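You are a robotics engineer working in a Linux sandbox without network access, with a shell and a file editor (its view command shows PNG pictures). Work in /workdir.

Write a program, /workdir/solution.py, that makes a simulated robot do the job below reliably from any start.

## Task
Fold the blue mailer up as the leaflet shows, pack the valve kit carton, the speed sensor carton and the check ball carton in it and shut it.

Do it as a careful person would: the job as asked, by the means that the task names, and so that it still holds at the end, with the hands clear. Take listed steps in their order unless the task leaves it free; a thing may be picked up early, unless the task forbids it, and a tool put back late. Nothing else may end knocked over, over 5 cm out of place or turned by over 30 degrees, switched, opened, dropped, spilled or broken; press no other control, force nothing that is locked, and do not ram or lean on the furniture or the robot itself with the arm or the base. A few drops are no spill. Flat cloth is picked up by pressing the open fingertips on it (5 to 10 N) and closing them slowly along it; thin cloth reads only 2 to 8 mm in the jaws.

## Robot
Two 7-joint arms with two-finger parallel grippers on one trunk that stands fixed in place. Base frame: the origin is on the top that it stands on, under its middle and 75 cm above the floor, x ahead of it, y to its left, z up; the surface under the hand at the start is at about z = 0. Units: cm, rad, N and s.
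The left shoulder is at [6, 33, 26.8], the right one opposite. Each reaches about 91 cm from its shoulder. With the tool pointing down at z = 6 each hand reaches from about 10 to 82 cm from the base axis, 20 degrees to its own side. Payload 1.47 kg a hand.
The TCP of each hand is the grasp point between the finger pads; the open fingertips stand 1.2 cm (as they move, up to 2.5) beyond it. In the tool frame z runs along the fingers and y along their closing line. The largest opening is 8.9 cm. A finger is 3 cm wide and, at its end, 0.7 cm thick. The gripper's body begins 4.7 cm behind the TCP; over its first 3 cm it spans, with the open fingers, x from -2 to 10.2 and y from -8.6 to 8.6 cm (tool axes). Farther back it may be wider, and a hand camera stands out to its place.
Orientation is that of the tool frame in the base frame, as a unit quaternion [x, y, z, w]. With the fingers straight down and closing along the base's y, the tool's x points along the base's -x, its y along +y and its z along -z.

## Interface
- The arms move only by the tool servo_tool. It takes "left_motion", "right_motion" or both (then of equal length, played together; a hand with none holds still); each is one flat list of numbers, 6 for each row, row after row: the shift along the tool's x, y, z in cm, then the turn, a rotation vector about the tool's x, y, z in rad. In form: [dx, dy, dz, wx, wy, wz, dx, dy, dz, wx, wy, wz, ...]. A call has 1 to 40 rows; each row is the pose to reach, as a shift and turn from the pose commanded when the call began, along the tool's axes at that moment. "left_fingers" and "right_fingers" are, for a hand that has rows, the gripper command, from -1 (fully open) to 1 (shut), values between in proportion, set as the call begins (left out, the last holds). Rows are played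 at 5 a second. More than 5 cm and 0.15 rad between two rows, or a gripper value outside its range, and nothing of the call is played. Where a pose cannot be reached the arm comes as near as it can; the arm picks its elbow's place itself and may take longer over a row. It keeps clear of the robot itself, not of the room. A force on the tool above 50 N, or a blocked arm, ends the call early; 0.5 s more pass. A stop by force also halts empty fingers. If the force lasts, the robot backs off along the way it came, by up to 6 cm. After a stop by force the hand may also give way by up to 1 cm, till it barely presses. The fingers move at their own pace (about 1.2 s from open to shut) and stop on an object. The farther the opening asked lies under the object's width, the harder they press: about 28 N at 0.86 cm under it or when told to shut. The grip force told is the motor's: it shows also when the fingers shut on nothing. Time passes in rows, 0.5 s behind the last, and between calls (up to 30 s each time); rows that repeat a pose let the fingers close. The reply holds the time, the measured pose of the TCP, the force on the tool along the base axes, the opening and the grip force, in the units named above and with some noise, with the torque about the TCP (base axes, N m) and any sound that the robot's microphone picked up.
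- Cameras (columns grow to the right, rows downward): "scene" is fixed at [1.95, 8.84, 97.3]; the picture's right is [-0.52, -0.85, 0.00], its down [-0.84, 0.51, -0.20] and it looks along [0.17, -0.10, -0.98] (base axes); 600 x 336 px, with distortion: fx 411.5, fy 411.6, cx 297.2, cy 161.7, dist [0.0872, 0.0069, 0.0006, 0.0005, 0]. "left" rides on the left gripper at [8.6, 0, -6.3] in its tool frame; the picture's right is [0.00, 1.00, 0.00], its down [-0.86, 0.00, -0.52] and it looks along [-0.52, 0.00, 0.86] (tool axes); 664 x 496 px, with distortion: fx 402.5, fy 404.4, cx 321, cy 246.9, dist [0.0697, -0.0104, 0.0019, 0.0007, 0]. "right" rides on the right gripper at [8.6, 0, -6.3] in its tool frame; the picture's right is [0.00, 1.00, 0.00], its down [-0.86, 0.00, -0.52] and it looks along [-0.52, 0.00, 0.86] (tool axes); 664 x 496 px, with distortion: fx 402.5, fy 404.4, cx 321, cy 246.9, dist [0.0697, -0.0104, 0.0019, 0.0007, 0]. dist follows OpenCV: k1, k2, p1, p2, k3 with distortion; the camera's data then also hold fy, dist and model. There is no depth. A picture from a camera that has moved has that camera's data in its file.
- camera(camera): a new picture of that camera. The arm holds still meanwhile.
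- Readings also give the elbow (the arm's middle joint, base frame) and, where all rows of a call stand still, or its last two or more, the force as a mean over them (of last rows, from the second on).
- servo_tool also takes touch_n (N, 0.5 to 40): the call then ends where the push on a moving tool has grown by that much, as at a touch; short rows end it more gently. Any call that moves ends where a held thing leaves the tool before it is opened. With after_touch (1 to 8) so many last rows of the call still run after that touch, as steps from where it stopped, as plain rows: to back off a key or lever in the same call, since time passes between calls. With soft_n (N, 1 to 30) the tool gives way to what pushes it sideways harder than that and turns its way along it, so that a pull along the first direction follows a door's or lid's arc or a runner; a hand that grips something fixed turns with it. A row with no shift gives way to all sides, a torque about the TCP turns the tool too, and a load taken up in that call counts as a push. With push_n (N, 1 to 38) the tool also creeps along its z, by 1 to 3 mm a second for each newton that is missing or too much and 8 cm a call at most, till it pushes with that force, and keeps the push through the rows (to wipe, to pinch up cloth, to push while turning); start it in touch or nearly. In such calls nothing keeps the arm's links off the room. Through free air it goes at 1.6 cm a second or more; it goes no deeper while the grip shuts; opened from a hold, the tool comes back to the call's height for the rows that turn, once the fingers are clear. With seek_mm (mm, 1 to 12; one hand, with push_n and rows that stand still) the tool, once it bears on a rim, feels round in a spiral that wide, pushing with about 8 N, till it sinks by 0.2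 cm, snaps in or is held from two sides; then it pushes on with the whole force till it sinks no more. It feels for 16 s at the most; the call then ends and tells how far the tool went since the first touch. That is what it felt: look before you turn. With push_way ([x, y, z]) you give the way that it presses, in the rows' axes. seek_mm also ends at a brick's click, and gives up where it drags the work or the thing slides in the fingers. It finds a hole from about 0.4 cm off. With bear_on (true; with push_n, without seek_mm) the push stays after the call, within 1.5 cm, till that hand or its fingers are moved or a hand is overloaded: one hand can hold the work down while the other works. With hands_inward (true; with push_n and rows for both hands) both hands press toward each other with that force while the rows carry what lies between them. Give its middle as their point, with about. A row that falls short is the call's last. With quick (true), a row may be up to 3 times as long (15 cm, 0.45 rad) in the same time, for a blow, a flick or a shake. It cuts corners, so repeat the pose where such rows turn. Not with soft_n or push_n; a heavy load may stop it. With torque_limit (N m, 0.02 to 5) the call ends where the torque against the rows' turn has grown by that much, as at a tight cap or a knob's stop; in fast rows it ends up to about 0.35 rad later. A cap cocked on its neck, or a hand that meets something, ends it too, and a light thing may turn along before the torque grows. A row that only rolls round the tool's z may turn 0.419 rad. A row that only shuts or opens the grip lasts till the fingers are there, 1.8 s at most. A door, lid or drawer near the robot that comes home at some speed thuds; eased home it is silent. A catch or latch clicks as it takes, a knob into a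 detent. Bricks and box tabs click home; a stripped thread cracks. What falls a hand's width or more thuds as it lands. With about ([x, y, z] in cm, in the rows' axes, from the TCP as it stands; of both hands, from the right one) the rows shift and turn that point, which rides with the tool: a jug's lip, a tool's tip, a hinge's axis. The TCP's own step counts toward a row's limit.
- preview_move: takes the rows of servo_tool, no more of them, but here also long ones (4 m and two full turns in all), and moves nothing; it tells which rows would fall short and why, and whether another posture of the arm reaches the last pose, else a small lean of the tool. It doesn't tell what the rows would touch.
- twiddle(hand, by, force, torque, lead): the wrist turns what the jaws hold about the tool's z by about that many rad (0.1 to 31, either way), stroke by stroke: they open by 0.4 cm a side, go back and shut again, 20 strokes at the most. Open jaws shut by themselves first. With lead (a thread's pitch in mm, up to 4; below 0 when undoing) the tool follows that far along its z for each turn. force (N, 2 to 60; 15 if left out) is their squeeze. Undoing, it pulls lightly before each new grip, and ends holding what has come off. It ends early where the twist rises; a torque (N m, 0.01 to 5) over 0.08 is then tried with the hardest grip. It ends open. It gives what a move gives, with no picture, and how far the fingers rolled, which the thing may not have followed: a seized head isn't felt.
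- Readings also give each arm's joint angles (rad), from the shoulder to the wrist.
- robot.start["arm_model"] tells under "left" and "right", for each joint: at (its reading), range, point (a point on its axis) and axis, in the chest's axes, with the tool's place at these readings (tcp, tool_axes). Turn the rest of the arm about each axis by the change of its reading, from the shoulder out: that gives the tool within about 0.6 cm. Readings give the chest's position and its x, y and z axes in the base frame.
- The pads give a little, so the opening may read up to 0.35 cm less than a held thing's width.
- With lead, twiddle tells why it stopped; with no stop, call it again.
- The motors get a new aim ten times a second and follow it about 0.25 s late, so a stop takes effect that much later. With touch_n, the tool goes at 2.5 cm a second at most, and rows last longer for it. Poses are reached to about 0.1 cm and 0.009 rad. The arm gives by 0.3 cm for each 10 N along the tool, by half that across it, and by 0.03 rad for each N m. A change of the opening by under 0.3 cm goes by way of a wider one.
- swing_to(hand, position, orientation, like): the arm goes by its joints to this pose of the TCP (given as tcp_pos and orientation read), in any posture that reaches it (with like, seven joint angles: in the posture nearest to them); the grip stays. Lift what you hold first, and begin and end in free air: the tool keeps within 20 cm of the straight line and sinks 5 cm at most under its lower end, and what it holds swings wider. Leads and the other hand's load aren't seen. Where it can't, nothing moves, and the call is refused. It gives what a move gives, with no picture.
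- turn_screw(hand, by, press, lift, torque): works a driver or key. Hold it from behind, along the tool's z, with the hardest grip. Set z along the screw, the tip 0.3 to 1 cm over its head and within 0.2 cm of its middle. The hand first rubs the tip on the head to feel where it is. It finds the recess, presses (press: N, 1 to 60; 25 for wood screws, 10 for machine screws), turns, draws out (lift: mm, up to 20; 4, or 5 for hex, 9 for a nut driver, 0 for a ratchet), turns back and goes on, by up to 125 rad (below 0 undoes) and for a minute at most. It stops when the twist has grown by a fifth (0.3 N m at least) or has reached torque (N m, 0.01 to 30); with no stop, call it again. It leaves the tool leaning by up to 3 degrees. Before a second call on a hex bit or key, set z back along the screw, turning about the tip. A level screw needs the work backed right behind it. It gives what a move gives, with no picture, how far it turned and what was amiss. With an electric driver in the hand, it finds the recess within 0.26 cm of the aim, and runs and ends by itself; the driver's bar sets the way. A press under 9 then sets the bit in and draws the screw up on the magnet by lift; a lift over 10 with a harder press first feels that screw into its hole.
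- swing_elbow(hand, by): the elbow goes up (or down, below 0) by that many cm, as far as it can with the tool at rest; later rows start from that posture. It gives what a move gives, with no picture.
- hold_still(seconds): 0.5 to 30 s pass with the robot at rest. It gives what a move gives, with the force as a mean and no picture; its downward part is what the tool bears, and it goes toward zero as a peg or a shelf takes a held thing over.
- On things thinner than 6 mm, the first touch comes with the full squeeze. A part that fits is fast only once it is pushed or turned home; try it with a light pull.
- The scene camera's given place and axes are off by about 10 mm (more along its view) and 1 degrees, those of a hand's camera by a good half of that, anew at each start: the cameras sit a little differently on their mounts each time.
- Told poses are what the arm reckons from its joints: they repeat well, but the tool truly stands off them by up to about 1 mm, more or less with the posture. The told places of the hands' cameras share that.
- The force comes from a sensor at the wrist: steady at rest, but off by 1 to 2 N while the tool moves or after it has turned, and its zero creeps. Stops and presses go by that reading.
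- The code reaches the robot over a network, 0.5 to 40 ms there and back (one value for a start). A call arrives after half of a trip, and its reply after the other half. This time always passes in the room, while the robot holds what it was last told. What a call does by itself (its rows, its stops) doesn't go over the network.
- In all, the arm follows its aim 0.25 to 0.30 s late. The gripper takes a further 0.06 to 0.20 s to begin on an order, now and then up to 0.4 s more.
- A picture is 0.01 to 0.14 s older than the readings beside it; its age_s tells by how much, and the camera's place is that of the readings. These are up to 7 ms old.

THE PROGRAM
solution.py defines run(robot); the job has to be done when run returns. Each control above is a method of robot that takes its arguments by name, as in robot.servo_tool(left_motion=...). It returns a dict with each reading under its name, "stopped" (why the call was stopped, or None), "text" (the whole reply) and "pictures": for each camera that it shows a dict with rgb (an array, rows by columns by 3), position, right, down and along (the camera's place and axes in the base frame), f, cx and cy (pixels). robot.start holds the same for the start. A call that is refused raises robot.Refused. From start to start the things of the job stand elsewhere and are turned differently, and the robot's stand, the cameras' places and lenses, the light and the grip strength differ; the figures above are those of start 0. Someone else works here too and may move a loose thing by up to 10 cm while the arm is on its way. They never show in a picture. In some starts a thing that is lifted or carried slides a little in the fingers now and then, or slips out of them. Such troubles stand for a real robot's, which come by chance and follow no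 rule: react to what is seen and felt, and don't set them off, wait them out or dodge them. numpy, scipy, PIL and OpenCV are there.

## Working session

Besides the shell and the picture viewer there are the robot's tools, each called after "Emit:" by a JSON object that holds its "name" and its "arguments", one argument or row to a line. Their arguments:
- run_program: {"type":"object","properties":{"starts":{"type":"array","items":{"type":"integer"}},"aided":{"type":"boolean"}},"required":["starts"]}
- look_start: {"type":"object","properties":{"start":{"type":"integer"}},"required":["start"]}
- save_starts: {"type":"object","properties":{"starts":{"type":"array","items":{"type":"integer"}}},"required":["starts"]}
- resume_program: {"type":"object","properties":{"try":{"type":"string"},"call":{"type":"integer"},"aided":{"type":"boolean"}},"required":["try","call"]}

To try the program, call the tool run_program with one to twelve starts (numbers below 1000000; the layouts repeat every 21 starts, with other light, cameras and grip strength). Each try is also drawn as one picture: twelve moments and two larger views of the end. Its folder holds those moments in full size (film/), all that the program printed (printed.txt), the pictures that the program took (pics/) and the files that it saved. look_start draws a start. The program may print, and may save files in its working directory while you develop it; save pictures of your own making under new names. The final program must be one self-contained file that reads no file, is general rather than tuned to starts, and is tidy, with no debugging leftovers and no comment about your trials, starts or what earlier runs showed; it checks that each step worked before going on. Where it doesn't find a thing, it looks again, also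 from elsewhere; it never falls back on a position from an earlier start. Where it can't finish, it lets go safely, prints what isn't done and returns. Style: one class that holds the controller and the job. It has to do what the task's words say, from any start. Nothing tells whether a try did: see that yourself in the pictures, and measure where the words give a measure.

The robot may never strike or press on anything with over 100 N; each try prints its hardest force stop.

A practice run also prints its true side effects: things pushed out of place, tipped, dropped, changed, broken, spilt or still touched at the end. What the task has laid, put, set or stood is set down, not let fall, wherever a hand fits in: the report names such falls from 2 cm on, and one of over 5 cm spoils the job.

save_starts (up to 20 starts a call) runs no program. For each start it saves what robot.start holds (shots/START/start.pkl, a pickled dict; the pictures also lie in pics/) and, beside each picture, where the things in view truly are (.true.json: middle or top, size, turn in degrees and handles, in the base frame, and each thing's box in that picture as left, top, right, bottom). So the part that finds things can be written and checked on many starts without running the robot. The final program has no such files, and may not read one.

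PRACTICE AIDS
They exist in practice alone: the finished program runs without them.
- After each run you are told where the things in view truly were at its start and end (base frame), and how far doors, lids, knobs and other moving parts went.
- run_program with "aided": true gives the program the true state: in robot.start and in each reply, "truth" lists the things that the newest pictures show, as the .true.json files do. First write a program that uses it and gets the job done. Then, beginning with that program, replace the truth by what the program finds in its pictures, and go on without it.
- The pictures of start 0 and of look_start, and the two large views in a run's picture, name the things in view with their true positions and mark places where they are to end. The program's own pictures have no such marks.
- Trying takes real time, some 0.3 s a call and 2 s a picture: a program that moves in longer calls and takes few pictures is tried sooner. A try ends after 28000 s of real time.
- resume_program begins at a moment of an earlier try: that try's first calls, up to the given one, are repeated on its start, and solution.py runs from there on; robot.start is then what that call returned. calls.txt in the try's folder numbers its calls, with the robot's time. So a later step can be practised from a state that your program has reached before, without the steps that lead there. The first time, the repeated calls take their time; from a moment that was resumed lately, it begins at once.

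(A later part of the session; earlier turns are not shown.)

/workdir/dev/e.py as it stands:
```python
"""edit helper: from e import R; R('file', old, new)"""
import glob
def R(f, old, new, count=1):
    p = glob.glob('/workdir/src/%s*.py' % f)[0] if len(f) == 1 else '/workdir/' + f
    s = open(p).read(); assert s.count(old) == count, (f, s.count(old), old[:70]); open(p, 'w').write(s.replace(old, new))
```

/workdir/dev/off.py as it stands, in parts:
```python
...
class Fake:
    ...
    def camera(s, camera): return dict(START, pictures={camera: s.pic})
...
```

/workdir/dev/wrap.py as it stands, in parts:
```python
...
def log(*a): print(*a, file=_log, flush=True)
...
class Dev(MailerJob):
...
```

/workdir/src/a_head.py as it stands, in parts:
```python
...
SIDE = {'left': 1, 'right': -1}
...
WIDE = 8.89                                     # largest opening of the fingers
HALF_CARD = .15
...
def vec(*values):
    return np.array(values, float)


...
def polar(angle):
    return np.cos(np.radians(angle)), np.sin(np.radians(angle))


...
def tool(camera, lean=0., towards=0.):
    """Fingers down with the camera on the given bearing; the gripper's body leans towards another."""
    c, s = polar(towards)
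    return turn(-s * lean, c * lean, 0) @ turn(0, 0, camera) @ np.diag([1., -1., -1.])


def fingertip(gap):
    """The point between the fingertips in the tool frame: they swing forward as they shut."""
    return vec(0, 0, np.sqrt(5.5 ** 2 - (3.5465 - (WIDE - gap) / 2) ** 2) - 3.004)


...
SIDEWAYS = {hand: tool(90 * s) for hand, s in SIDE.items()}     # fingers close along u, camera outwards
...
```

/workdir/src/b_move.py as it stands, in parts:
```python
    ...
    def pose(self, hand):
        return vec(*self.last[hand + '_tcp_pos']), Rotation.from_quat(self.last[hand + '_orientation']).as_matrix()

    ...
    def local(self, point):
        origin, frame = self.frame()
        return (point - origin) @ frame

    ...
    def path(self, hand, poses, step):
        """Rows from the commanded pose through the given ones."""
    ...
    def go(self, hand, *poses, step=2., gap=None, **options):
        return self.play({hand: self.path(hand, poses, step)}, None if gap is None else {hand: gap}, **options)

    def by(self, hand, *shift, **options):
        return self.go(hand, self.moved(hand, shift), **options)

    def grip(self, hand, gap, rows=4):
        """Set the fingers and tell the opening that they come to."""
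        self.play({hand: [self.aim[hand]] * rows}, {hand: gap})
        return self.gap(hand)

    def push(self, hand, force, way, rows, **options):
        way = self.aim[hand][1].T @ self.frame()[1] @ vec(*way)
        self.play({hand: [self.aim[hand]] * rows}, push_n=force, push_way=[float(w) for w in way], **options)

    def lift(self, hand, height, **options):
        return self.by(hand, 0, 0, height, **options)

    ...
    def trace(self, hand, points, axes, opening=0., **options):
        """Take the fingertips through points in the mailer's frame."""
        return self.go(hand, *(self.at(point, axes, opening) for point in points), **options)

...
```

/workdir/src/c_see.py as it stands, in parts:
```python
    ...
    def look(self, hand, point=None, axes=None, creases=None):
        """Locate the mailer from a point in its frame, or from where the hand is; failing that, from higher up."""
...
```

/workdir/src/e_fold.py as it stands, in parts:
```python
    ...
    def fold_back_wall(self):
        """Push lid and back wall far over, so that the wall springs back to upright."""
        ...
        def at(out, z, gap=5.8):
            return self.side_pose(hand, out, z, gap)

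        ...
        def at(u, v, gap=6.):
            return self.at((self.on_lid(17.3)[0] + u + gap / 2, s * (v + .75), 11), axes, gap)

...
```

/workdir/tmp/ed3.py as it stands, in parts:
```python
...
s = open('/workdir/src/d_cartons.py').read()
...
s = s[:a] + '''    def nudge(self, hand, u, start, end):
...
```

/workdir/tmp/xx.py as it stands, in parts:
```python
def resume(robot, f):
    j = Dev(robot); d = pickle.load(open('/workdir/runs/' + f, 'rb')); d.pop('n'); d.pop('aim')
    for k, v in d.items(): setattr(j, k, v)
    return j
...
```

```bash
cd /workdir && cat > tmp/ed42.py <<'E'
from e import R
R('a', """        self.heard = ''
""", """        self.holder = {}                        # the hand that holds the work down, and its force
        self.heard = ''
""")
R('b', """        self.last = self.robot.servo_tool(**motions, **fingers, **options)
""", """        self.last = self.robot.servo_tool(**motions, **fingers, **options)
        self.holder = {hand: force for hand, force in self.holder.items() if hand not in paths}
""")
R('b', """            done -= 1
        elif stop and 'touch_n' in options:
""", """            done -= 1
        elif stop and self.bear_again(stop):
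            done -= 1
        elif stop and 'touch_n' in options:
""")
R('b', """        self.push(hand, force, (0, 0, -1), 8, bear_on=True)

""", """        self.bear(hand, force)

    def bear(self, hand, force):
        self.push(hand, force, (0, 0, -1), 8, bear_on=True)
        self.holder = {hand: force}

    def bear_again(self, stop):
        \"\"\"If this stop was an overload of the hand that holds the work down, let it press anew, more lightly.\"\"\"
        for hand, force in self.holder.items():
            if f'({hand} hand)' in stop and force > 14:
                self.aim[hand] = self.pose(hand)
                self.bear(hand, .8 * force)
                return True
        return False

""")
R('b', """        return low < self.grip(hand, 0, 6) < high
""", """        try:
            return low < self.grip(hand, 0, 6) < high
        except Trouble:
            return False
""")
E
PYTHONPATH=dev python3 tmp/ed42.py; cat > dev/x.py <<'E'
def run(robot):
    j = resume(robot, '083_start82/step04.pkl')
    j.state.update(x=24.51, y=1.31, yaw=.16)
    j.holder = {'right': 26}; j.strained.add('right')
    def wall(angle):
        (c, s), radius = polar(angle), np.interp(angle, (60, 100), (6.4, 5.8))
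        height = min(radius * s - HALF_CARD * c, 6.4 * s - np.interp(angle, (50, 80, 110), (1.7, 1.2, 0)))
        return -6.9 - radius * c - HALF_CARD * s, -5, HALF_CARD + max(height, .5)
    log(j.bear_again(j.last['stopped']))
    axes = tool(0)
    j.trace('left', map(wall, np.arange(155, 175, 1.2)), axes, touch_n=33)
    j.by('left', -.6, 0, 1.6)
    j.trace('left', [*map(wall, range(130, 79, -10)), (-9, -5, 12)], axes)
    j.state.update({'front': 89., 'left front ear': -27., 'right front ear': -27.})
    j.go('left', j.at((-7, 4, 19), tool(45)), step=3)
    j.look('left', (-2, 15, 19), SIDEWAYS['left'], {'front': (20, 100), 'left front ear': (-50, 0), 'right front ear': (-50, 0)})
    j.fold_back_wall()
E
dev/xb
```

```text
(no output)
```

Emit:
{"name": "resume_program", "arguments": {
  "try": "083_start82",
  "call": 115,
  "aided": true
}}

```text
start 82: the program ran to its end; ended at 274 s after 16 calls; force stops 1, the hardest at 50 N; side effects: none; picture: runs/086_start82/film.png
truly, at the start (base frame, cm): blue mailer middle [6.1, 17.2, 0.2], turned -89.0 degrees; valve kit carton middle [27.5, 46.5, 0.9], turned -143.0 degrees; blue mailer inside top [6.5, 17.2, 0.3], turned -89.0 degrees; speed sensor carton middle [34.2, -10.1, 0.9], turned -81.0 degrees; check ball carton middle [16.0, -4.0, 0.8], turned 106.0 degrees; leaflet middle [51.0, 22.2, 13.3], turned -85.0 degrees; blue mailer tuck flap middle [31.0, 17.8, 0.2], turned to 0.0 degrees (shut 90.0, open 0.0); blue mailer right lid wing middle [23.3, 7.1, 0.2], turned to 0.0 degrees (shut 90.0, open 0.0); blue mailer left lid wing middle [22.8, 28.1, 0.2], turned to 0.0 degrees (shut 90.0, open 0.0); blue mailer lid middle [23.0, 17.6, 0.2], turned to 0.0 degrees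 (shut 90.0, open 0.0); blue mailer right back ear middle [14.7, 6.0, 0.2], turned to -0.0 degrees (shut 90.0, open 0.0); blue mailer left back ear middle [14.2, 28.8, 0.2], turned to -0.0 degrees (shut 90.0, open 0.0)
truly, at the end (base frame, cm): blue mailer middle [25.6, 1.3, 0.2], turned -92.0 degrees; valve kit carton middle [27.5, 46.5, 0.9], turned -143.0 degrees; blue mailer inside top [26.0, 1.2, 0.3], turned -92.0 degrees; blue mailer right lid wing middle [31.7, -9.5, 11.7], turned to 0.3 degrees (shut 90.0, open 0.0); blue mailer right inner wall middle [24.8, -18.1, 0.2], turned to 0.3 degrees (shut 90.0, open 0.0); blue mailer right wall top middle [25.0, -14.7, 0.2], turned to -0.3 degrees (shut 90.0, open 0.0); blue mailer left lid wing middle [32.6, 11.5, 11.7], turned to 0.4 degrees (shut 90.0, open 0.0); blue mailer right back ear middle [31.4, -10.3, 3.1], turned to -11.2 degrees (shut 90.0, open 0.0); blue mailer right outer wall middle [25.1, -11.2, 0.2], turned to 0.0 degrees (shut 90.0, open 0.0); blue mailer right front ear middle [18.3, -9.4, 3.1], turned to -33.9 degrees (shut 90.0, open 0.0); blue mailer tuck flap middle [32.7, 1.0, 19.6], turned to 4.0 degrees (shut 90.0, open 0.0); blue mailer left front ear middle [19.2, 12.5, 3.1], turned to -33.9 degrees (shut 90.0, open 0.0); blue mailer left back ear middle [32.2, 12.3, 3.1], turned to -11.2 degrees (shut 90.0, open 0.0); blue mailer lid middle [32.2, 1.0, 11.6], turned to 1.4 degrees (shut 90.0, open 0.0); blue mailer left wall top middle [26.2, 17.2, 0.2], turned to 0.0 degrees (shut 90.0, open 0.0); blue mailer left inner wall middle [26.4, 20.6, 0.2], turned to -0.0 degrees (shut 90.0, open 0.0)
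truly, parts that move: blue mailer tuck flap turns from 90 (shut) to 0 (open) degrees: 0 at the start, 0 to 5 on the way, 4 at the end; blue mailer right lid wing turns from 90 (shut) to 0 (open) degrees: 0 at the start, 0 to 0.3 on the way, 0.3 at the end; blue mailer left lid wing turns from 90 (shut) to 0 (open) degrees: 0 at the start, 0 to 0.6 on the way, 0.4 at the end; blue mailer lid turns from 90 (shut) to 0 (open) degrees: 0 at the start, -0.4 to 1.4 on the way, 1.4 at the end; blue mailer right back ear turns from 90 (shut) to 0 (open) degrees: -0 at the start, -29.3 to 0.2 on the way, -11.2 at the end; blue mailer left back ear turns from 90 (shut) to 0 (open) degrees: -0 at the start, -29.3 to 0.3 on the way, -11.2 at the end; blue mailer right inner wall turns from 90 (shut) to 0 (open) degrees: 0.4 at the start, 0.2 to 0.4 on the way, 0.3 at the end; blue mailer right wall top turns from 90 (shut) to 0 (open) degrees: -0.4 at the start, -0.4 to -0.2 on the way, -0.3 at the end
```

```bash
cd /workdir && cat > dev/inj.py <<'E'
import os
def ticket():
    for k in range(100):
        try: os.mkdir('/workdir/tmp/ticket/%d' % k); return k
        except FileExistsError: pass
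DROPS = {0: {'valve kit': 12.5}, 1: {'valve kit': 9}, 2: {'valve kit': 6}, 3: {'valve kit': 3, 'check ball': 17}, 4: {'speed sensor': 13.5}, 5: {'speed sensor': 8},
         6: {'speed sensor': 4}, 7: {'check ball': 10}, 8: {'check ball': 5}, 9: {'valve kit': 21, 'speed sensor': 15.2}, 10: {'check ball': 0.2}, 11: {}}
class Inj(Dev):
    peek = ()
    def pack(s, name, v):
        s.now = name
        r = Dev.pack(s, name, v); s.now = None; return r
    now = None
    def transport(s, hand, width, poses, lowest=-.3):
        v = s.drops.get(s.now)
        if v is None or _sys._getframe(1).f_code.co_name != 'pack': return Dev.transport(s, hand, width, poses, lowest)
        del s.drops[s.now]
        rows = s.path(hand, poses, .5)
        k = next((k for k, r in enumerate(rows) if SIDE[hand] * s.local(r[0] + r[1] @ fingertip(width))[1] < v), len(rows) - 8)
        s.go(hand, *rows[k % 5:k + 1:5], step=3, holding=True)
        log('INJECT drop', s.now, v)
        s.grip(hand, width + .7, 3); s.grip(hand, width - .6, 3)
        s.grip(hand, min(width + .6, WIDE), 3); s.lift(hand, 2.5)
        s.robot.camera(camera=hand); t = s.robot.T.get(s.now); log('INJECT now', s.now in s.robot.fresh and (s.local(vec(*t['centre'])), t.get('size'), t['yaw']))
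        return False
    def go(s, hand, *poses, **k):
        f = _sys._getframe(1)
        while f.f_code.co_name in ('trace', 'by', 'lift'): f = f.f_back
        n = f.f_code.co_name
        if s.k == 11 and k.get('touch_n') == 33 and n not in s.done:
            s.done.add(n); log('INJECT skip overfold', n); poses = poses[:1]
        if s.k in (10, 11) and n == 'fold_wing' and len(poses) in (10, 4) and hand == ('left', 'right')[s.k - 10] and (n, len(poses)) not in s.done:
            s.done.add((n, len(poses))); log('INJECT wing miss')
            if len(poses) == 10: poses = poses[:5]
            else: s.by(hand, 0, 5 * SIDE[hand], 0); s.by(hand, -5, 0, 0); poses = poses[-1:]
        return Dev.go(s, hand, *poses, **k)
def run(robot):
    j = Inj(robot); j.k = ticket() % 12; j.drops = dict(DROPS[j.k]); j.done = set(); log('TICKET', j.k, j.drops)
    j.run(); log('end', j.last['t'], _time.strftime('%T'))
E
rm -rf tmp/ticket; mkdir tmp/ticket; dev/b dev dev/inj.py
```

```text
(no output)
```

Emit:
{"name": "run_program", "arguments": {
  "starts": [87,88,89,90,91,92,93,94,95,96,97,98],
  "aided": true
}}

```text
start 87: the program ran to its end; ended at 986 s after 478 calls; force stops 0; side effects: none; picture: runs/087_start87/film.png
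truly, at the start (base frame, cm): blue mailer middle [7.4, -16.5, 0.2], turned -98.0 degrees; valve kit carton middle [37.7, 21.1, 0.9], turned 109.0 degrees; blue mailer inside top [7.8, -16.5, 0.3], turned -98.0 degrees; speed sensor carton middle [24.8, -39.0, 0.9], turned -95.0 degrees; check ball carton middle [12.5, -48.0, 0.8], turned 12.0 degrees; leaflet middle [50.1, -7.0, 13.3], turned -93.0 degrees; blue mailer left lid wing middle [25.7, -8.5, 0.2], turned to 0.0 degrees (shut 90.0, open 0.0); blue mailer tuck flap middle [32.1, -20.1, 0.2], turned to 0.0 degrees (shut 90.0, open 0.0); blue mailer lid middle [24.2, -18.9, 0.2], turned to 0.0 degrees (shut 90.0, open 0.0); blue mailer left back ear middle [17.4, -6.4, 0.2], turned to 0.0 degrees (shut 90.0, open 0.0); blue mailer back wall middle [15.9, -17.7, 0.2], turned to -0.0 degrees (shut 90.0, open 0.0); blue mailer right lid wing middle [22.7, -29.3, 0.2], turned to 0.0 degrees (shut 90.0, open 0.0); blue mailer left wall top middle [9.7, -0.7, 0.2], turned to -0.0 degrees (shut 90.0, open 0.0); blue mailer left outer wall middle [9.2, -4.1, 0.2], turned to 0.0 degrees (shut 90.0, open 0.0); blue mailer left inner wall middle [10.2, 2.7, 0.2], turned to -0.0 degrees (shut 90.0, open 0.0)
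truly, at the end (base frame, cm): blue mailer middle [24.2, 1.5, 0.2], turned -91.0 degrees; blue mailer left wall top middle [24.4, 10.5, 6.5], turned to 81.4 degrees (shut 90.0, open 0.0); blue mailer left lid wing middle [24.5, 9.5, 3.9], turned to 94.7 degrees (shut 90.0, open 0.0); blue mailer lid middle [24.3, 1.5, 6.2], turned to 91.3 degrees (shut 90.0, open 0.0); blue mailer left inner wall middle [24.4, 10.1, 3.5], turned to 97.9 degrees (shut 90.0, open 0.0); blue mailer left outer wall middle [24.4, 10.9, 3.3], turned to 89.6 degrees (shut 90.0, open 0.0); blue mailer right wall top middle [24.1, -7.5, 6.5], turned to 81.2 degrees (shut 90.0, open 0.0); blue mailer front wall middle [18.8, 1.6, 3.3], turned to 89.1 degrees (shut 90.0, open 0.0); blue mailer tuck flap middle [19.1, 1.6, 3.2], turned to 88.3 degrees (shut 90.0, open 0.0); blue mailer right outer wall middle [24.1, -7.8, 3.3], turned to 89.6 degrees (shut 90.0, open 0.0); blue mailer right lid wing middle [24.2, -6.5, 3.9], turned to 95.4 degrees (shut 90.0, open 0.0); blue mailer right inner wall middle [24.1, -7.1, 3.5], turned to 98.1 degrees (shut 90.0, open 0.0); blue mailer right front ear middle [21.0, -7.5, 3.2], turned to 89.5 degrees (shut 90.0, open 0.0); blue mailer back wall middle [29.6, 1.4, 3.3], turned to 91.2 degrees (shut 90.0, open 0.0); leaflet middle [50.1, -7.0, 13.3], turned -93.0 degrees
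truly, parts that move: blue mailer left lid wing turns from 90 (shut) to 0 (open) degrees: 0 at the start, -0.1 to 172 on the way, 94.7 at the end; blue mailer tuck flap turns from 90 (shut) to 0 (open) degrees: 0 at the start, -0.1 to 116.2 on the way, 88.3 at the end; blue mailer lid turns from 90 (shut) to 0 (open) degrees: 0 at the start, -1.5 to 91.3 on the way, 91.3 at the end; blue mailer left back ear turns from 90 (shut) to 0 (open) degrees: 0 at the start, -28 to 148.4 on the way, 89.5 at the end; blue mailer back wall turns from 90 (shut) to 0 (open) degrees: -0 at the start, -0.1 to 147.7 on the way, 91.2 at the end; blue mailer right lid wing turns from 90 (shut) to 0 (open) degrees: 0 at the start, 0 to 172 on the way, 95.4 at the end; blue mailer left wall top turns from 90 (shut) to 0 (open) degrees: -0 at the start, -0 to 98.4 on the way, 81.4 at the end; blue mailer left outer wall turns from 90 (shut) to 0 (open) degrees: 0 at the start, -0.1 to 90.4 on the way, 89.6 at the end

start 88: the program ran to its end; ended at 845 s after 406 calls; force stops 0; side effects: none; picture: runs/087_start88/film.png
truly, at the start (base frame, cm): blue mailer middle [11.3, 15.6, 0.2], turned -97.0 degrees; valve kit carton middle [24.6, 45.2, 0.9], turned 72.0 degrees; blue mailer inside top [11.7, 15.5, 0.3], turned -97.0 degrees; speed sensor carton middle [13.0, -15.2, 0.9], turned -73.0 degrees; check ball carton middle [28.3, -10.8, 0.8], turned 61.0 degrees; leaflet middle [51.6, 21.7, 13.3], turned -91.0 degrees; blue mailer tuck flap middle [36.1, 12.6, 0.2], turned to 0.0 degrees (shut 90.0, open 0.0); blue mailer right lid wing middle [26.9, 3.1, 0.2], turned to 0.0 degrees (shut 90.0, open 0.0); blue mailer lid middle [28.1, 13.5, 0.2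], turned to 0.0 degrees (shut 90.0, open 0.0); blue mailer left inner wall middle [13.6, 34.8, 0.2], turned to -0.0 degrees (shut 90.0, open 0.0); blue mailer left back ear middle [21.0, 25.9, 0.2], turned to -0.0 degrees (shut 90.0, open 0.0); blue mailer left wall top middle [13.2, 31.4, 0.2], turned to -0.0 degrees (shut 90.0, open 0.0); blue mailer left lid wing middle [29.4, 24.0, 0.2], turned to 0.0 degrees (shut 90.0, open 0.0); blue mailer right back ear middle [18.3, 3.3, 0.2], turned to -0.0 degrees (shut 90.0, open 0.0); blue mailer left outer wall middle [12.8, 28.0, 0.2], turned to 0.0 degrees (shut 90.0, open 0.0); blue mailer back wall middle [19.8, 14.5, 0.2], turned to -0.0 degrees (shut 90.0, open 0.0)
truly, at the end (base frame, cm): blue mailer middle [24.7, 0.0, 0.2], turned -92.0 degrees; blue mailer left wall top middle [25.0, 9.0, 6.5], turned to 82.3 degrees (shut 90.0, open 0.0); blue mailer left lid wing middle [25.1, 8.0, 3.9], turned to 94.2 degrees (shut 90.0, open 0.0); blue mailer lid middle [24.7, 0.0, 6.2], turned to 91.3 degrees (shut 90.0, open 0.0); blue mailer left inner wall middle [25.0, 8.6, 3.4], turned to 97.0 degrees (shut 90.0, open 0.0); blue mailer left outer wall middle [25.0, 9.3, 3.3], turned to 89.6 degrees (shut 90.0, open 0.0); blue mailer left front ear middle [22.0, 9.1, 3.2], turned to 89.5 degrees (shut 90.0, open 0.0); blue mailer right wall top middle [24.4, -9.1, 6.5], turned to 82.0 degrees (shut 90.0, open 0.0); blue mailer front wall middle [19.3, 0.1, 3.3], turned to 89.1 degrees (shut 90.0, open 0.0); blue mailer tuck flap middle [19.6, 0.1, 3.2], turned to 88.3 degrees (shut 90.0, open 0.0); blue mailer right outer wall middle [24.4, -9.4, 3.3], turned to 89.6 degrees (shut 90.0, open 0.0); blue mailer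 right lid wing middle [24.5, -8.0, 3.9], turned to 95.4 degrees (shut 90.0, open 0.0); blue mailer right inner wall middle [24.4, -8.7, 3.5], turned to 97.2 degrees (shut 90.0, open 0.0); blue mailer right front ear middle [21.3, -8.9, 3.2], turned to 89.5 degrees (shut 90.0, open 0.0); blue mailer back wall middle [30.0, -0.2, 3.3], turned to 91.2 degrees (shut 90.0, open 0.0); leaflet middle [51.6, 21.7, 13.3], turned -91.0 degrees
truly, parts that move: blue mailer tuck flap turns from 90 (shut) to 0 (open) degrees: 0 at the start, 0 to 116.1 on the way, 88.3 at the end; blue mailer right lid wing turns from 90 (shut) to 0 (open) degrees: 0 at the start, 0 to 172 on the way, 95.4 at the end; blue mailer lid turns from 90 (shut) to 0 (open) degrees: 0 at the start, -0.9 to 91.3 on the way, 91.3 at the end; blue mailer left inner wall turns from 90 (shut) to 0 (open) degrees: -0 at the start, -0 to 109.1 on the way, 97 at the end; blue mailer left back ear turns from 90 (shut) to 0 (open) degrees: -0 at the start, -31.1 to 146.7 on the way, 89.5 at the end; blue mailer left wall top turns from 90 (shut) to 0 (open) degrees: -0 at the start, -0 to 96.8 on the way, 82.3 at the end; blue mailer left lid wing turns from 90 (shut) to 0 (open) degrees: 0 at the start, 0 to 172 on the way, 94.2 at the end; blue mailer right back ear turns from 90 (shut) to 0 (open) degrees: -0 at the start, -31.1 to 146.5 on the way, 89.5 at the end

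start 89: the program ran to its end; ended at 828 s after 398 calls; force stops 0; side effects: ball carton was dropped, not set down; check ball carton was let fall 7 cm into its place; picture: runs/087_start89/film.png
truly, at the start (base frame, cm): blue mailer middle [12.0, 14.6, 0.2], turned -98.0 degrees; valve kit carton middle [31.0, 44.3, 0.9], turned 118.0 degrees; blue mailer inside top [12.4, 14.5, 0.3], turned -98.0 degrees; speed sensor carton middle [25.7, -13.6, 0.9], turned -97.0 degrees; check ball carton middle [8.6, -13.8, 0.8], turned -161.0 degrees; leaflet middle [50.5, 15.9, 13.3], turned -83.0 degrees; blue mailer tuck flap middle [36.8, 11.1, 0.2], turned to 0.0 degrees (shut 90.0, open 0.0); blue mailer right lid wing middle [27.4, 1.8, 0.2], turned to 0.0 degrees (shut 90.0, open 0.0); blue mailer lid middle [28.8, 12.2, 0.2], turned to 0.0 degrees (shut 90.0, open 0.0); blue mailer left lid wing middle [30.3, 22.7, 0.2], turned to 0.0 degrees (shut 90.0, open 0.0); blue mailer back wall middle [20.5, 13.4, 0.2], turned to -0.0 degrees (shut 90.0, open 0.0); blue mailer right back ear middle [18.8, 2.2, 0.2], turned to -0.0 degrees (shut 90.0, open 0.0)
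truly, at the end (base frame, cm): blue mailer left wall top middle [26.1, 6.7, 6.5], turned to 81.3 degrees (shut 90.0, open 0.0); blue mailer left lid wing middle [26.2, 5.6, 3.9], turned to 94.9 degrees (shut 90.0, open 0.0); blue mailer lid middle [25.4, -2.3, 6.2], turned to 91.3 degrees (shut 90.0, open 0.0); blue mailer left inner wall middle [26.1, 6.3, 3.5], turned to 98.0 degrees (shut 90.0, open 0.0); blue mailer left outer wall middle [26.2, 7.0, 3.3], turned to 89.6 degrees (shut 90.0, open 0.0); blue mailer right wall top middle [24.7, -11.3, 6.5], turned to 81.2 degrees (shut 90.0, open 0.0); blue mailer front wall middle [20.0, -1.9, 3.3], turned to 89.1 degrees (shut 90.0, open 0.0); blue mailer tuck flap middle [20.3, -1.9, 3.2], turned to 88.3 degrees (shut 90.0, open 0.0); blue mailer right outer wall middle [24.7, -11.6, 3.3], turned to 89.6 degrees (shut 90.0, open 0.0); blue mailer right lid wing middle [24.9, -10.3, 3.9], turned to 95.8 degrees (shut 90.0, open 0.0); blue mailer right inner wall middle [24.7, -10.9, 3.5], turned to 98.1 degrees (shut 90.0, open 0.0); blue mailer back wall middle [30.7, -2.7, 3.3], turned to 91.2 degrees (shut 90.0, open 0.0); leaflet middle [50.5, 15.9, 13.3], turned -83.0 degrees
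truly, parts that move: blue mailer tuck flap turns from 90 (shut) to 0 (open) degrees: 0 at the start, 0 to 118.3 on the way, 88.3 at the end; blue mailer right lid wing turns from 90 (shut) to 0 (open) degrees: 0 at the start, 0 to 172 on the way, 95.8 at the end; blue mailer lid turns from 90 (shut) to 0 (open) degrees: 0 at the start, -1.9 to 91.3 on the way, 91.3 at the end; blue mailer left lid wing turns from 90 (shut) to 0 (open) degrees: 0 at the start, -0.1 to 172 on the way, 94.9 at the end; blue mailer back wall turns from 90 (shut) to 0 (open) degrees: -0 at the start, -0 to 148.8 on the way, 91.2 at the end; blue mailer right back ear turns from 90 (shut) to 0 (open) degrees: -0 at the start, -31.8 to 147.1 on the way, 89.5 at the end; blue mailer left inner wall turns from 90 (shut) to 0 (open) degrees: -0 at the start, -0 to 109.1 on the way, 98 at the end; blue mailer left wall top turns from 90 (shut) to 0 (open) degrees: -0 at the start, -0 to 99 on the way, 81.3 at the end

start 90: the program ran to its end; ended at 734 s after 350 calls; force stops 0; side effects: sensor carton was dropped, not set down; speed sensor carton was let fall 6 cm into its place; picture: runs/087_start90/film.png
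truly, at the start (base frame, cm): blue mailer middle [6.3, 16.8, 0.2], turned -80.0 degrees; valve kit carton middle [35.0, 42.3, 0.9], turned -87.0 degrees; speed sensor carton middle [15.9, -14.0, 0.9], turned -92.0 degrees; check ball carton middle [37.2, -18.1, 0.8], turned 159.0 degrees; leaflet middle [51.7, 25.2, 13.3], turned -94.0 degrees; blue mailer right lid wing middle [24.8, 9.3, 0.2], turned to 0.0 degrees (shut 90.0, open 0.0); blue mailer tuck flap middle [30.9, 21.1, 0.2], turned to 0.0 degrees (shut 90.0, open 0.0); blue mailer lid middle [23.0, 19.7, 0.2], turned to 0.0 degrees (shut 90.0, open 0.0); blue mailer right back ear middle [16.5, 7.0, 0.2], turned to -0.0 degrees (shut 90.0, open 0.0); blue mailer left lid wing middle [21.3, 30.1, 0.2], turned to 0.0 degrees (shut 90.0, open 0.0)
truly, at the end (base frame, cm): blue mailer middle [25.2, -0.9, 0.2], turned -93.0 degrees; blue mailer left wall top middle [25.6, 8.1, 6.5], turned to 81.6 degrees (shut 90.0, open 0.0); blue mailer left lid wing middle [25.7, 7.1, 3.9], turned to 94.1 degrees (shut 90.0, open 0.0); blue mailer lid middle [25.2, -0.9, 6.2], turned to 91.3 degrees (shut 90.0, open 0.0); blue mailer left inner wall middle [25.6, 7.7, 3.5], turned to 97.6 degrees (shut 90.0, open 0.0); blue mailer left front ear middle [22.6, 8.2, 3.2], turned to 89.5 degrees (shut 90.0, open 0.0); blue mailer left outer wall middle [25.6, 8.4, 3.3], turned to 89.6 degrees (shut 90.0, open 0.0); blue mailer right wall top middle [24.8, -9.9, 6.5], turned to 82.0 degrees (shut 90.0, open 0.0); blue mailer front wall middle [19.8, -0.7, 3.3], turned to 89.1 degrees (shut 90.0, open 0.0); blue mailer tuck flap middle [20.1, -0.7, 3.2], turned to 88.3 degrees (shut 90.0, open 0.0); blue mailer right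 outer wall middle [24.8, -10.3, 3.3], turned to 89.6 degrees (shut 90.0, open 0.0); blue mailer right lid wing middle [25.0, -8.9, 3.9], turned to 96.7 degrees (shut 90.0, open 0.0); blue mailer right inner wall middle [24.8, -9.6, 3.5], turned to 97.3 degrees (shut 90.0, open 0.0); blue mailer right front ear middle [21.8, -9.8, 3.2], turned to 89.5 degrees (shut 90.0, open 0.0); blue mailer back wall middle [30.6, -1.2, 3.3], turned to 91.2 degrees (shut 90.0, open 0.0); leaflet middle [51.7, 25.2, 13.3], turned -94.0 degrees
truly, parts that move: blue mailer right lid wing turns from 90 (shut) to 0 (open) degrees: 0 at the start, -0.1 to 172 on the way, 96.7 at the end; blue mailer tuck flap turns from 90 (shut) to 0 (open) degrees: 0 at the start, 0 to 112.4 on the way, 88.3 at the end; blue mailer lid turns from 90 (shut) to 0 (open) degrees: 0 at the start, -1.6 to 91.3 on the way, 91.3 at the end; blue mailer right back ear turns from 90 (shut) to 0 (open) degrees: -0 at the start, -31.4 to 148.1 on the way, 89.5 at the end; blue mailer left lid wing turns from 90 (shut) to 0 (open) degrees: 0 at the start, 0 to 172 on the way, 94.1 at the end; blue mailer back wall turns from 90 (shut) to 0 (open) degrees: -0 at the start, -0 to 148.6 on the way, 91.2 at the end; blue mailer left outer wall turns from 90 (shut) to 0 (open) degrees: 0 at the start, 0 to 90.4 on the way, 89.6 at the end; blue mailer right outer wall turns from 90 (shut) to 0 (open) degrees: 0 at the start, 0 to 90.4 on the way, 89.6 at the end

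start 91: the program ran to its end; ended at 793 s after 371 calls; force stops 0; side effects: sensor carton was dropped, not set down; speed sensor carton was let fall 6 cm into its place; picture: runs/087_start91/film.png
truly, at the start (base frame, cm): blue mailer middle [9.5, 15.9, 0.2], turned -95.0 degrees; speed sensor carton middle [22.1, -14.0, 0.9], turned 170.0 degrees; check ball carton middle [1.0, -13.1, 0.8], turned -116.0 degrees; leaflet middle [50.9, 19.8, 13.3], turned -95.0 degrees; blue mailer tuck flap middle [34.4, 13.7, 0.2], turned to 0.0 degrees (shut 90.0, open 0.0); blue mailer right lid wing middle [25.4, 3.9, 0.2], turned to 0.0 degrees (shut 90.0, open 0.0); blue mailer lid middle [26.4, 14.4, 0.2], turned to 0.0 degrees (shut 90.0, open 0.0); blue mailer left lid wing middle [27.3, 24.9, 0.2], turned to 0.0 degrees (shut 90.0, open 0.0); blue mailer right back ear middle [16.9, 3.8, 0.2], turned to -0.0 degrees (shut 90.0, open 0.0); blue mailer back wall middle [18.0, 15.1, 0.2], turned to -0.0 degrees (shut 90.0, open 0.0); blue mailer right outer wall middle [8.4, 3.5, 0.2], turned to 0.0 degrees (shut 90.0, open 0.0); blue mailer right wall top middle [8.1, 0.0, 0.2], turned to -0.0 degrees (shut 90.0, open 0.0)
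truly, at the end (base frame, cm): blue mailer middle [25.1, -0.6, 0.2], turned -92.0 degrees; blue mailer left wall top middle [25.4, 8.4, 6.5], turned to 81.4 degrees (shut 90.0, open 0.0); blue mailer left lid wing middle [25.5, 7.4, 3.9], turned to 93.7 degrees (shut 90.0, open 0.0); blue mailer lid middle [25.1, -0.6, 6.2], turned to 91.3 degrees (shut 90.0, open 0.0); blue mailer left inner wall middle [25.4, 8.0, 3.5], turned to 97.9 degrees (shut 90.0, open 0.0); blue mailer left outer wall middle [25.4, 8.7, 3.3], turned to 89.6 degrees (shut 90.0, open 0.0); blue mailer right wall top middle [24.7, -9.7, 6.5], turned to 81.0 degrees (shut 90.0, open 0.0); blue mailer front wall middle [19.6, -0.4, 3.3], turned to 89.1 degrees (shut 90.0, open 0.0); blue mailer tuck flap middle [19.9, -0.4, 3.2], turned to 88.3 degrees (shut 90.0, open 0.0); blue mailer right outer wall middle [24.7, -10.0, 3.3], turned to 89.6 degrees (shut 90.0, open 0.0); blue mailer right lid wing middle [24.9, -8.5, 3.9], turned to 97.8 degrees (shut 90.0, open 0.0); blue mailer right inner wall middle [24.7, -9.3, 3.5], turned to 98.2 degrees (shut 90.0, open 0.0); blue mailer right front ear middle [21.7, -9.5, 3.2], turned to 89.5 degrees (shut 90.0, open 0.0); blue mailer back wall middle [30.4, -0.9, 3.3], turned to 91.2 degrees (shut 90.0, open 0.0); leaflet middle [50.9, 19.8, 13.3], turned -95.0 degrees
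truly, parts that move: blue mailer tuck flap turns from 90 (shut) to 0 (open) degrees: 0 at the start, -0.1 to 115.1 on the way, 88.3 at the end; blue mailer right lid wing turns from 90 (shut) to 0 (open) degrees: 0 at the start, 0 to 172 on the way, 97.8 at the end; blue mailer lid turns from 90 (shut) to 0 (open) degrees: 0 at the start, -0.7 to 91.3 on the way, 91.3 at the end; blue mailer left lid wing turns from 90 (shut) to 0 (open) degrees: 0 at the start, -0.1 to 172 on the way, 93.7 at the end; blue mailer right back ear turns from 90 (shut) to 0 (open) degrees: -0 at the start, -31.8 to 147 on the way, 89.5 at the end; blue mailer back wall turns from 90 (shut) to 0 (open) degrees: -0 at the start, -0.1 to 148.8 on the way, 91.2 at the end; blue mailer right outer wall turns from 90 (shut) to 0 (open) degrees: 0 at the start, 0 to 90.4 on the way, 89.6 at the end; blue mailer right wall top turns from 90 (shut) to 0 (open) degrees: -0 at the start, -0.5 to 97.8 on the way, 81 at the end

start 92: the program ran to its end; ended at 830 s after 402 calls; force stops 0; side effects: none; picture: runs/087_start92/film.png
truly, at the start (base frame, cm): blue mailer middle [5.9, -16.9, 0.2], turned -78.0 degrees; valve kit carton middle [25.3, 8.0, 0.9], turned 21.0 degrees; blue mailer inside top [6.3, -16.9, 0.3], turned -78.0 degrees; speed sensor carton middle [18.5, -43.2, 0.9], turned 104.0 degrees; check ball carton middle [28.2, -38.7, 0.8], turned -108.0 degrees; leaflet middle [49.6, -12.9, 13.3], turned -96.0 degrees; blue mailer tuck flap middle [30.3, -11.9, 0.2], turned to 0.0 degrees (shut 90.0, open 0.0); blue mailer left lid wing middle [20.4, -3.2, 0.2], turned to 0.0 degrees (shut 90.0, open 0.0); blue mailer lid middle [22.5, -13.5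, 0.2], turned to 0.0 degrees (shut 90.0, open 0.0); blue mailer right lid wing middle [24.6, -23.8, 0.2], turned to 0.0 degrees (shut 90.0, open 0.0); blue mailer back wall middle [14.3, -15.2, 0.2], turned to -0.0 degrees (shut 90.0, open 0.0); blue mailer left back ear middle [11.8, -4.1, 0.2], turned to -0.0 degrees (shut 90.0, open 0.0); blue mailer right back ear middle [16.4, -26.4, 0.2], turned to -0.0 degrees (shut 90.0, open 0.0)
truly, at the end (base frame, cm): blue mailer left wall top middle [25.3, 8.6, 6.5], turned to 80.8 degrees (shut 90.0, open 0.0); blue mailer left lid wing middle [25.3, 7.5, 3.9], turned to 95.6 degrees (shut 90.0, open 0.0); blue mailer lid middle [24.9, -0.4, 6.2], turned to 91.3 degrees (shut 90.0, open 0.0); blue mailer left inner wall middle [25.3, 8.2, 3.5], turned to 98.5 degrees (shut 90.0, open 0.0); blue mailer left front ear middle [22.2, 8.7, 3.2], turned to 89.5 degrees (shut 90.0, open 0.0); blue mailer left outer wall middle [25.3, 8.9, 3.3], turned to 89.6 degrees (shut 90.0, open 0.0); blue mailer right wall top middle [24.4, -9.4, 6.5], turned to 81.0 degrees (shut 90.0, open 0.0); blue mailer front wall middle [19.4, -0.2, 3.3], turned to 89.1 degrees (shut 90.0, open 0.0); blue mailer tuck flap middle [19.7, -0.2, 3.2], turned to 88.3 degrees (shut 90.0, open 0.0); blue mailer right outer wall middle [24.4, -9.8, 3.3], turned to 89.6 degrees (shut 90.0, open 0.0); blue mailer right lid wing middle [24.6, -8.4, 3.9], turned to 95.7 degrees (shut 90.0, open 0.0); blue mailer right inner wall middle [24.4, -9.0, 3.5], turned to 98.2 degrees (shut 90.0, open 0.0); blue mailer right front ear middle [21.4, -9.3, 3.2], turned to 89.5 degrees (shut 90.0, open 0.0); blue mailer back wall middle [30.2, -0.7, 3.3], turned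 to 91.2 degrees (shut 90.0, open 0.0); leaflet middle [49.7, -12.9, 13.3], turned -96.0 degrees
truly, parts that move: blue mailer tuck flap turns from 90 (shut) to 0 (open) degrees: 0 at the start, 0 to 115.8 on the way, 88.3 at the end; blue mailer left lid wing turns from 90 (shut) to 0 (open) degrees: 0 at the start, 0 to 172 on the way, 95.6 at the end; blue mailer lid turns from 90 (shut) to 0 (open) degrees: 0 at the start, -0.9 to 91.3 on the way, 91.3 at the end; blue mailer right lid wing turns from 90 (shut) to 0 (open) degrees: 0 at the start, 0 to 172 on the way, 95.7 at the end; blue mailer back wall turns from 90 (shut) to 0 (open) degrees: -0 at the start, -0.1 to 148.3 on the way, 91.2 at the end; blue mailer left back ear turns from 90 (shut) to 0 (open) degrees: -0 at the start, -30.2 to 146.2 on the way, 89.5 at the end; blue mailer right back ear turns from 90 (shut) to 0 (open) degrees: -0 at the start, -30.2 to 146.6 on the way, 89.5 at the end; blue mailer right outer wall turns from 90 (shut) to 0 (open) degrees: 0 at the start, -0.9 to 90.4 on the way, 89.6 at the end

start 93: the program ran to its end; ended at 668 s after 316 calls; force stops 0; side effects: check ball carton was let fall 5 cm into its place; picture: runs/087_start93/film.png
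truly, at the start (base frame, cm): blue mailer middle [12.7, -15.6, 0.2], turned -80.0 degrees; valve kit carton middle [20.2, 16.1, 0.9], turned 125.0 degrees; blue mailer inside top [13.1, -15.5, 0.3], turned -80.0 degrees; speed sensor carton middle [31.6, -39.7, 0.9], turned 7.0 degrees; check ball carton middle [26.2, -32.6, 0.8], turned 164.0 degrees; leaflet middle [51.4, -7.9, 13.3], turned -94.0 degrees; blue mailer right inner wall middle [16.1, -34.7, 0.2], turned to -0.0 degrees (shut 90.0, open 0.0); blue mailer right wall top middle [15.5, -31.3, 0.2], turned to -0.0 degrees (shut 90.0, open 0.0); blue mailer tuck flap middle [37.3, -11.2, 0.2], turned to 0.0 degrees (shut 90.0, open 0.0); blue mailer right back ear middle [23.0, -25.3, 0.2], turned to -0.0 degrees (shut 90.0, open 0.0); blue mailer right lid wing middle [31.2, -23.0, 0.2], turned to 0.0 degrees (shut 90.0, open 0.0); blue mailer lid middle [29.4, -12.6, 0.2], turned to 0.0 degrees (shut 90.0, open 0.0); blue mailer left lid wing middle [27.5, -2.3, 0.2], turned to 0.0 degrees (shut 90.0, open 0.0); blue mailer right outer wall middle [14.9, -27.9, 0.2], turned to 0.0 degrees (shut 90.0, open 0.0); blue mailer back wall middle [21.1, -14.1, 0.2], turned to -0.0 degrees (shut 90.0, open 0.0); blue mailer left back ear middle [19.0, -2.9, 0.2], turned to -0.0 degrees (shut 90.0, open 0.0)
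truly, at the end (base frame, cm): blue mailer middle [25.0, -0.3, 0.2], turned -90.0 degrees; valve kit carton middle [25.5, 4.8, 1.2], turned 0.0 degrees; blue mailer inside top [25.4, -0.3, 0.3], turned -90.0 degrees; speed sensor carton middle [25.2, -5.0, 1.2], turned -180.0 degrees; check ball carton middle [25.2, -4.9, 2.9], turned -5.0 degrees; blue mailer tuck flap middle [31.9, -0.3, 19.7], turned to 4.2 degrees (shut 90.0, open 0.0); blue mailer left lid wing middle [31.4, 10.2, 11.7], turned to 0.1 degrees (shut 90.0, open 0.0); blue mailer right lid wing middle [31.4, -10.9, 11.7], turned to -0.0 degrees (shut 90.0, open 0.0); blue mailer lid middle [31.4, -0.3, 11.7], turned to 0.2 degrees (shut 90.0, open 0.0); blue mailer right wall top middle [24.9, -9.3, 6.5], turned to 80.6 degrees (shut 90.0, open 0.0); blue mailer left wall top middle [25.0, 8.7, 6.5], turned to 81.0 degrees (shut 90.0, open 0.0); blue mailer right front ear middle [21.7, -9.3, 3.3], turned to 89.4 degrees (shut 90.0, open 0.0); blue mailer right inner wall middle [24.9, -9.0, 3.5], turned to 98.7 degrees (shut 90.0, open 0.0); blue mailer right outer wall middle [24.9, -9.7, 3.3], turned to 89.6 degrees (shut 90.0, open 0.0); blue mailer front wall middle [19.3, -0.3, 3.3], turned to 86.2 degrees (shut 90.0, open 0.0); blue mailer right back ear middle [28.2, -9.3, 3.4], turned to 89.4 degrees (shut 90.0, open 0.0)
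truly, parts that move: blue mailer right inner wall turns from 90 (shut) to 0 (open) degrees: -0 at the start, -0 to 110 on the way, 98.7 at the end; blue mailer right wall top turns from 90 (shut) to 0 (open) degrees: -0 at the start, -0.5 to 94 on the way, 80.6 at the end; blue mailer tuck flap turns from 90 (shut) to 0 (open) degrees: 0 at the start, 0 to 88.9 on the way, 4.2 at the end; blue mailer right back ear turns from 90 (shut) to 0 (open) degrees: -0 at the start, -31.2 to 147.4 on the way, 89.4 at the end; blue mailer right lid wing turns from 90 (shut) to 0 (open) degrees: 0 at the start, 0 to 0.6 on the way, -0 at the end; blue mailer lid turns from 90 (shut) to 0 (open) degrees: 0 at the start, -0.3 to 3.8 on the way, 0.2 at the end; blue mailer left lid wing turns from 90 (shut) to 0 (open) degrees: 0 at the start, 0 to 0.3 on the way, 0.1 at the end; blue mailer right outer wall turns from 90 (shut) to 0 (open) degrees: 0 at the start, -0.7 to 90.3 on the way, 89.6 at the end
Stopped: the front wall could not be gripped. Not done: fold the wings and the flap, shut the lid.

start 94: the program ran to its end; ended at 914 s after 456 calls; force stops 0; side effects: none; picture: runs/087_start94/film.png
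truly, at the start (base frame, cm): blue mailer middle [9.3, -16.0, 0.2], turned -101.0 degrees; valve kit carton middle [29.0, 18.9, 0.9], turned -112.0 degrees; blue mailer inside top [9.7, -16.1, 0.3], turned -101.0 degrees; speed sensor carton middle [33.0, -44.5, 0.9], turned 6.0 degrees; check ball carton middle [40.2, -33.7, 0.8], turned 141.0 degrees; leaflet middle [50.0, 5.3, 13.3], turned -85.0 degrees; blue mailer tuck flap middle [33.9, -20.6, 0.2], turned to 0.0 degrees (shut 90.0, open 0.0); blue mailer left lid wing middle [27.9, -8.8, 0.2], turned to 0.0 degrees (shut 90.0, open 0.0); blue mailer lid middle [26.0, -19.2, 0.2], turned to 0.0 degrees (shut 90.0, open 0.0); blue mailer left back ear middle [19.7, -6.4, 0.2], turned to 0.0 degrees (shut 90.0, open 0.0); blue mailer right lid wing middle [24.1, -29.5, 0.2], turned to 0.0 degrees (shut 90.0, open 0.0); blue mailer back wall middle [17.8, -17.6, 0.2], turned to -0.0 degrees (shut 90.0, open 0.0); blue mailer right back ear middle [15.5, -28.8, 0.2], turned to -0.0 degrees (shut 90.0, open 0.0); blue mailer left wall top middle [12.3, -0.3, 0.2], turned to -0.0 degrees (shut 90.0, open 0.0); blue mailer left outer wall middle [11.6, -3.7, 0.2], turned to 0.0 degrees (shut 90.0, open 0.0); blue mailer left inner wall middle [12.9, 3.1, 0.2], turned to -0.0 degrees (shut 90.0, open 0.0)
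truly, at the end (base frame, cm): blue mailer left wall top middle [25.1, 8.7, 6.5], turned to 81.9 degrees (shut 90.0, open 0.0); blue mailer left lid wing middle [25.2, 7.7, 3.9], turned to 93.3 degrees (shut 90.0, open 0.0); blue mailer lid middle [25.1, -0.3, 6.2], turned to 91.3 degrees (shut 90.0, open 0.0); blue mailer left inner wall middle [25.1, 8.3, 3.5], turned to 97.4 degrees (shut 90.0, open 0.0); blue mailer left front ear middle [22.1, 8.7, 3.2], turned to 89.5 degrees (shut 90.0, open 0.0); blue mailer left outer wall middle [25.2, 9.0, 3.3], turned to 89.6 degrees (shut 90.0, open 0.0); blue mailer right wall top middle [24.9, -9.3, 6.5], turned to 81.3 degrees (shut 90.0, open 0.0); blue mailer front wall middle [19.6, -0.3, 3.3], turned to 89.1 degrees (shut 90.0, open 0.0); blue mailer tuck flap middle [19.9, -0.3, 3.2], turned to 88.3 degrees (shut 90.0, open 0.0); blue mailer right outer wall middle [24.9, -9.7, 3.3], turned to 89.6 degrees (shut 90.0, open 0.0); blue mailer right lid wing middle [25.0, -8.3, 3.9], turned to 95.8 degrees (shut 90.0, open 0.0); blue mailer right inner wall middle [24.9, -9.0, 3.5], turned to 97.9 degrees (shut 90.0, open 0.0); blue mailer right front ear middle [21.9, -9.3, 3.2], turned to 89.5 degrees (shut 90.0, open 0.0); blue mailer back wall middle [30.4, -0.4, 3.3], turned to 91.2 degrees (shut 90.0, open 0.0); leaflet middle [50.0, 5.3, 13.3], turned -85.0 degrees
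truly, parts that move: blue mailer tuck flap turns from 90 (shut) to 0 (open) degrees: 0 at the start, 0 to 113.7 on the way, 88.3 at the end; blue mailer left lid wing turns from 90 (shut) to 0 (open) degrees: 0 at the start, 0 to 172 on the way, 93.3 at the end; blue mailer lid turns from 90 (shut) to 0 (open) degrees: 0 at the start, -0.8 to 91.3 on the way, 91.3 at the end; blue mailer left back ear turns from 90 (shut) to 0 (open) degrees: 0 at the start, -29.6 to 147.4 on the way, 89.5 at the end; blue mailer right lid wing turns from 90 (shut) to 0 (open) degrees: 0 at the start, 0 to 172 on the way, 95.8 at the end; blue mailer back wall turns from 90 (shut) to 0 (open) degrees: -0 at the start, -0 to 148.3 on the way, 91.2 at the end; blue mailer right back ear turns from 90 (shut) to 0 (open) degrees: -0 at the start, -29.6 to 145.4 on the way, 89.5 at the end; blue mailer left wall top turns from 90 (shut) to 0 (open) degrees: -0 at the start, -0 to 97.1 on the way, 81.9 at the end

start 95: the program ran to its end; ended at 774 s after 362 calls; force stops 0; side effects: valve carton was dropped, not set down; valve kit carton was let fall 6 cm into its place; picture: runs/087_start95/film.png
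truly, at the start (base frame, cm): blue mailer middle [4.5, -16.5, 0.2], turned -78.0 degrees; valve kit carton middle [28.7, 22.5, 0.9], turned 180.0 degrees; blue mailer inside top [4.9, -16.4, 0.3], turned -78.0 degrees; speed sensor carton middle [31.1, -30.3, 0.9], turned -170.0 degrees; check ball carton middle [22.6, -32.1, 0.8], turned 109.0 degrees; leaflet middle [52.7, 5.5, 13.3], turned -89.0 degrees; blue mailer tuck flap middle [28.9, -11.1, 0.2], turned to 0.0 degrees (shut 90.0, open 0.0); blue mailer lid middle [21.1, -12.8, 0.2], turned to 0.0 degrees (shut 90.0, open 0.0); blue mailer left lid wing middle [18.8, -2.6, 0.2], turned to 0.0 degrees (shut 90.0, open 0.0); blue mailer right lid wing middle [23.3, -23.1, 0.2], turned to 0.0 degrees (shut 90.0, open 0.0); blue mailer back wall middle [12.9, -14.7, 0.2], turned to -0.0 degrees (shut 90.0, open 0.0); blue mailer right back ear middle [15.2, -25.8, 0.2], turned to -0.0 degrees (shut 90.0, open 0.0); blue mailer left back ear middle [10.3, -3.6, 0.2], turned to 0.0 degrees (shut 90.0, open 0.0)
truly, at the end (base frame, cm): blue mailer middle [25.0, -0.2, 0.2], turned -90.0 degrees; blue mailer left wall top middle [25.0, 8.8, 6.5], turned to 81.3 degrees (shut 90.0, open 0.0); blue mailer left lid wing middle [25.1, 7.8, 3.9], turned to 95.9 degrees (shut 90.0, open 0.0); blue mailer lid middle [25.0, -0.2, 6.2], turned to 91.3 degrees (shut 90.0, open 0.0); blue mailer left inner wall middle [25.0, 8.4, 3.5], turned to 98.0 degrees (shut 90.0, open 0.0); blue mailer left outer wall middle [25.0, 9.2, 3.3], turned to 89.6 degrees (shut 90.0, open 0.0); blue mailer right wall top middle [24.9, -9.2, 6.5], turned to 80.9 degrees (shut 90.0, open 0.0); blue mailer front wall middle [19.5,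 -0.2, 3.3], turned to 89.1 degrees (shut 90.0, open 0.0); blue mailer tuck flap middle [19.8, -0.2, 3.2], turned to 88.3 degrees (shut 90.0, open 0.0); blue mailer right outer wall middle [24.9, -9.5, 3.3], turned to 89.6 degrees (shut 90.0, open 0.0); blue mailer right lid wing middle [25.1, -8.1, 3.9], turned to 97.1 degrees (shut 90.0, open 0.0); blue mailer right inner wall middle [24.9, -8.8, 3.5], turned to 98.4 degrees (shut 90.0, open 0.0); blue mailer right front ear middle [21.9, -9.2, 3.2], turned to 89.5 degrees (shut 90.0, open 0.0); blue mailer back wall middle [30.3, -0.2, 3.3], turned to 91.2 degrees (shut 90.0, open 0.0); leaflet middle [52.7, 5.5, 13.3], turned -89.0 degrees
truly, parts that move: blue mailer tuck flap turns from 90 (shut) to 0 (open) degrees: 0 at the start, 0 to 114.1 on the way, 88.3 at the end; blue mailer lid turns from 90 (shut) to 0 (open) degrees: 0 at the start, -1 to 91.3 on the way, 91.3 at the end; blue mailer left lid wing turns from 90 (shut) to 0 (open) degrees: 0 at the start, -0.1 to 172 on the way, 95.9 at the end; blue mailer right lid wing turns from 90 (shut) to 0 (open) degrees: 0 at the start, 0 to 172 on the way, 97.1 at the end; blue mailer back wall turns from 90 (shut) to 0 (open) degrees: -0 at the start, -0 to 148.7 on the way, 91.2 at the end; blue mailer right back ear turns from 90 (shut) to 0 (open) degrees: -0 at the start, -32 to 145.4 on the way, 89.5 at the end; blue mailer left back ear turns from 90 (shut) to 0 (open) degrees: 0 at the start, -32 to 146 on the way, 89.5 at the end; blue mailer right outer wall turns from 90 (shut) to 0 (open) degrees: 0 at the start, 0 to 90.4 on the way, 89.6 at the end

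start 96: the program ran to its end; ended at 876 s after 433 calls; force stops 0; side effects: none; picture: runs/087_start96/film.png
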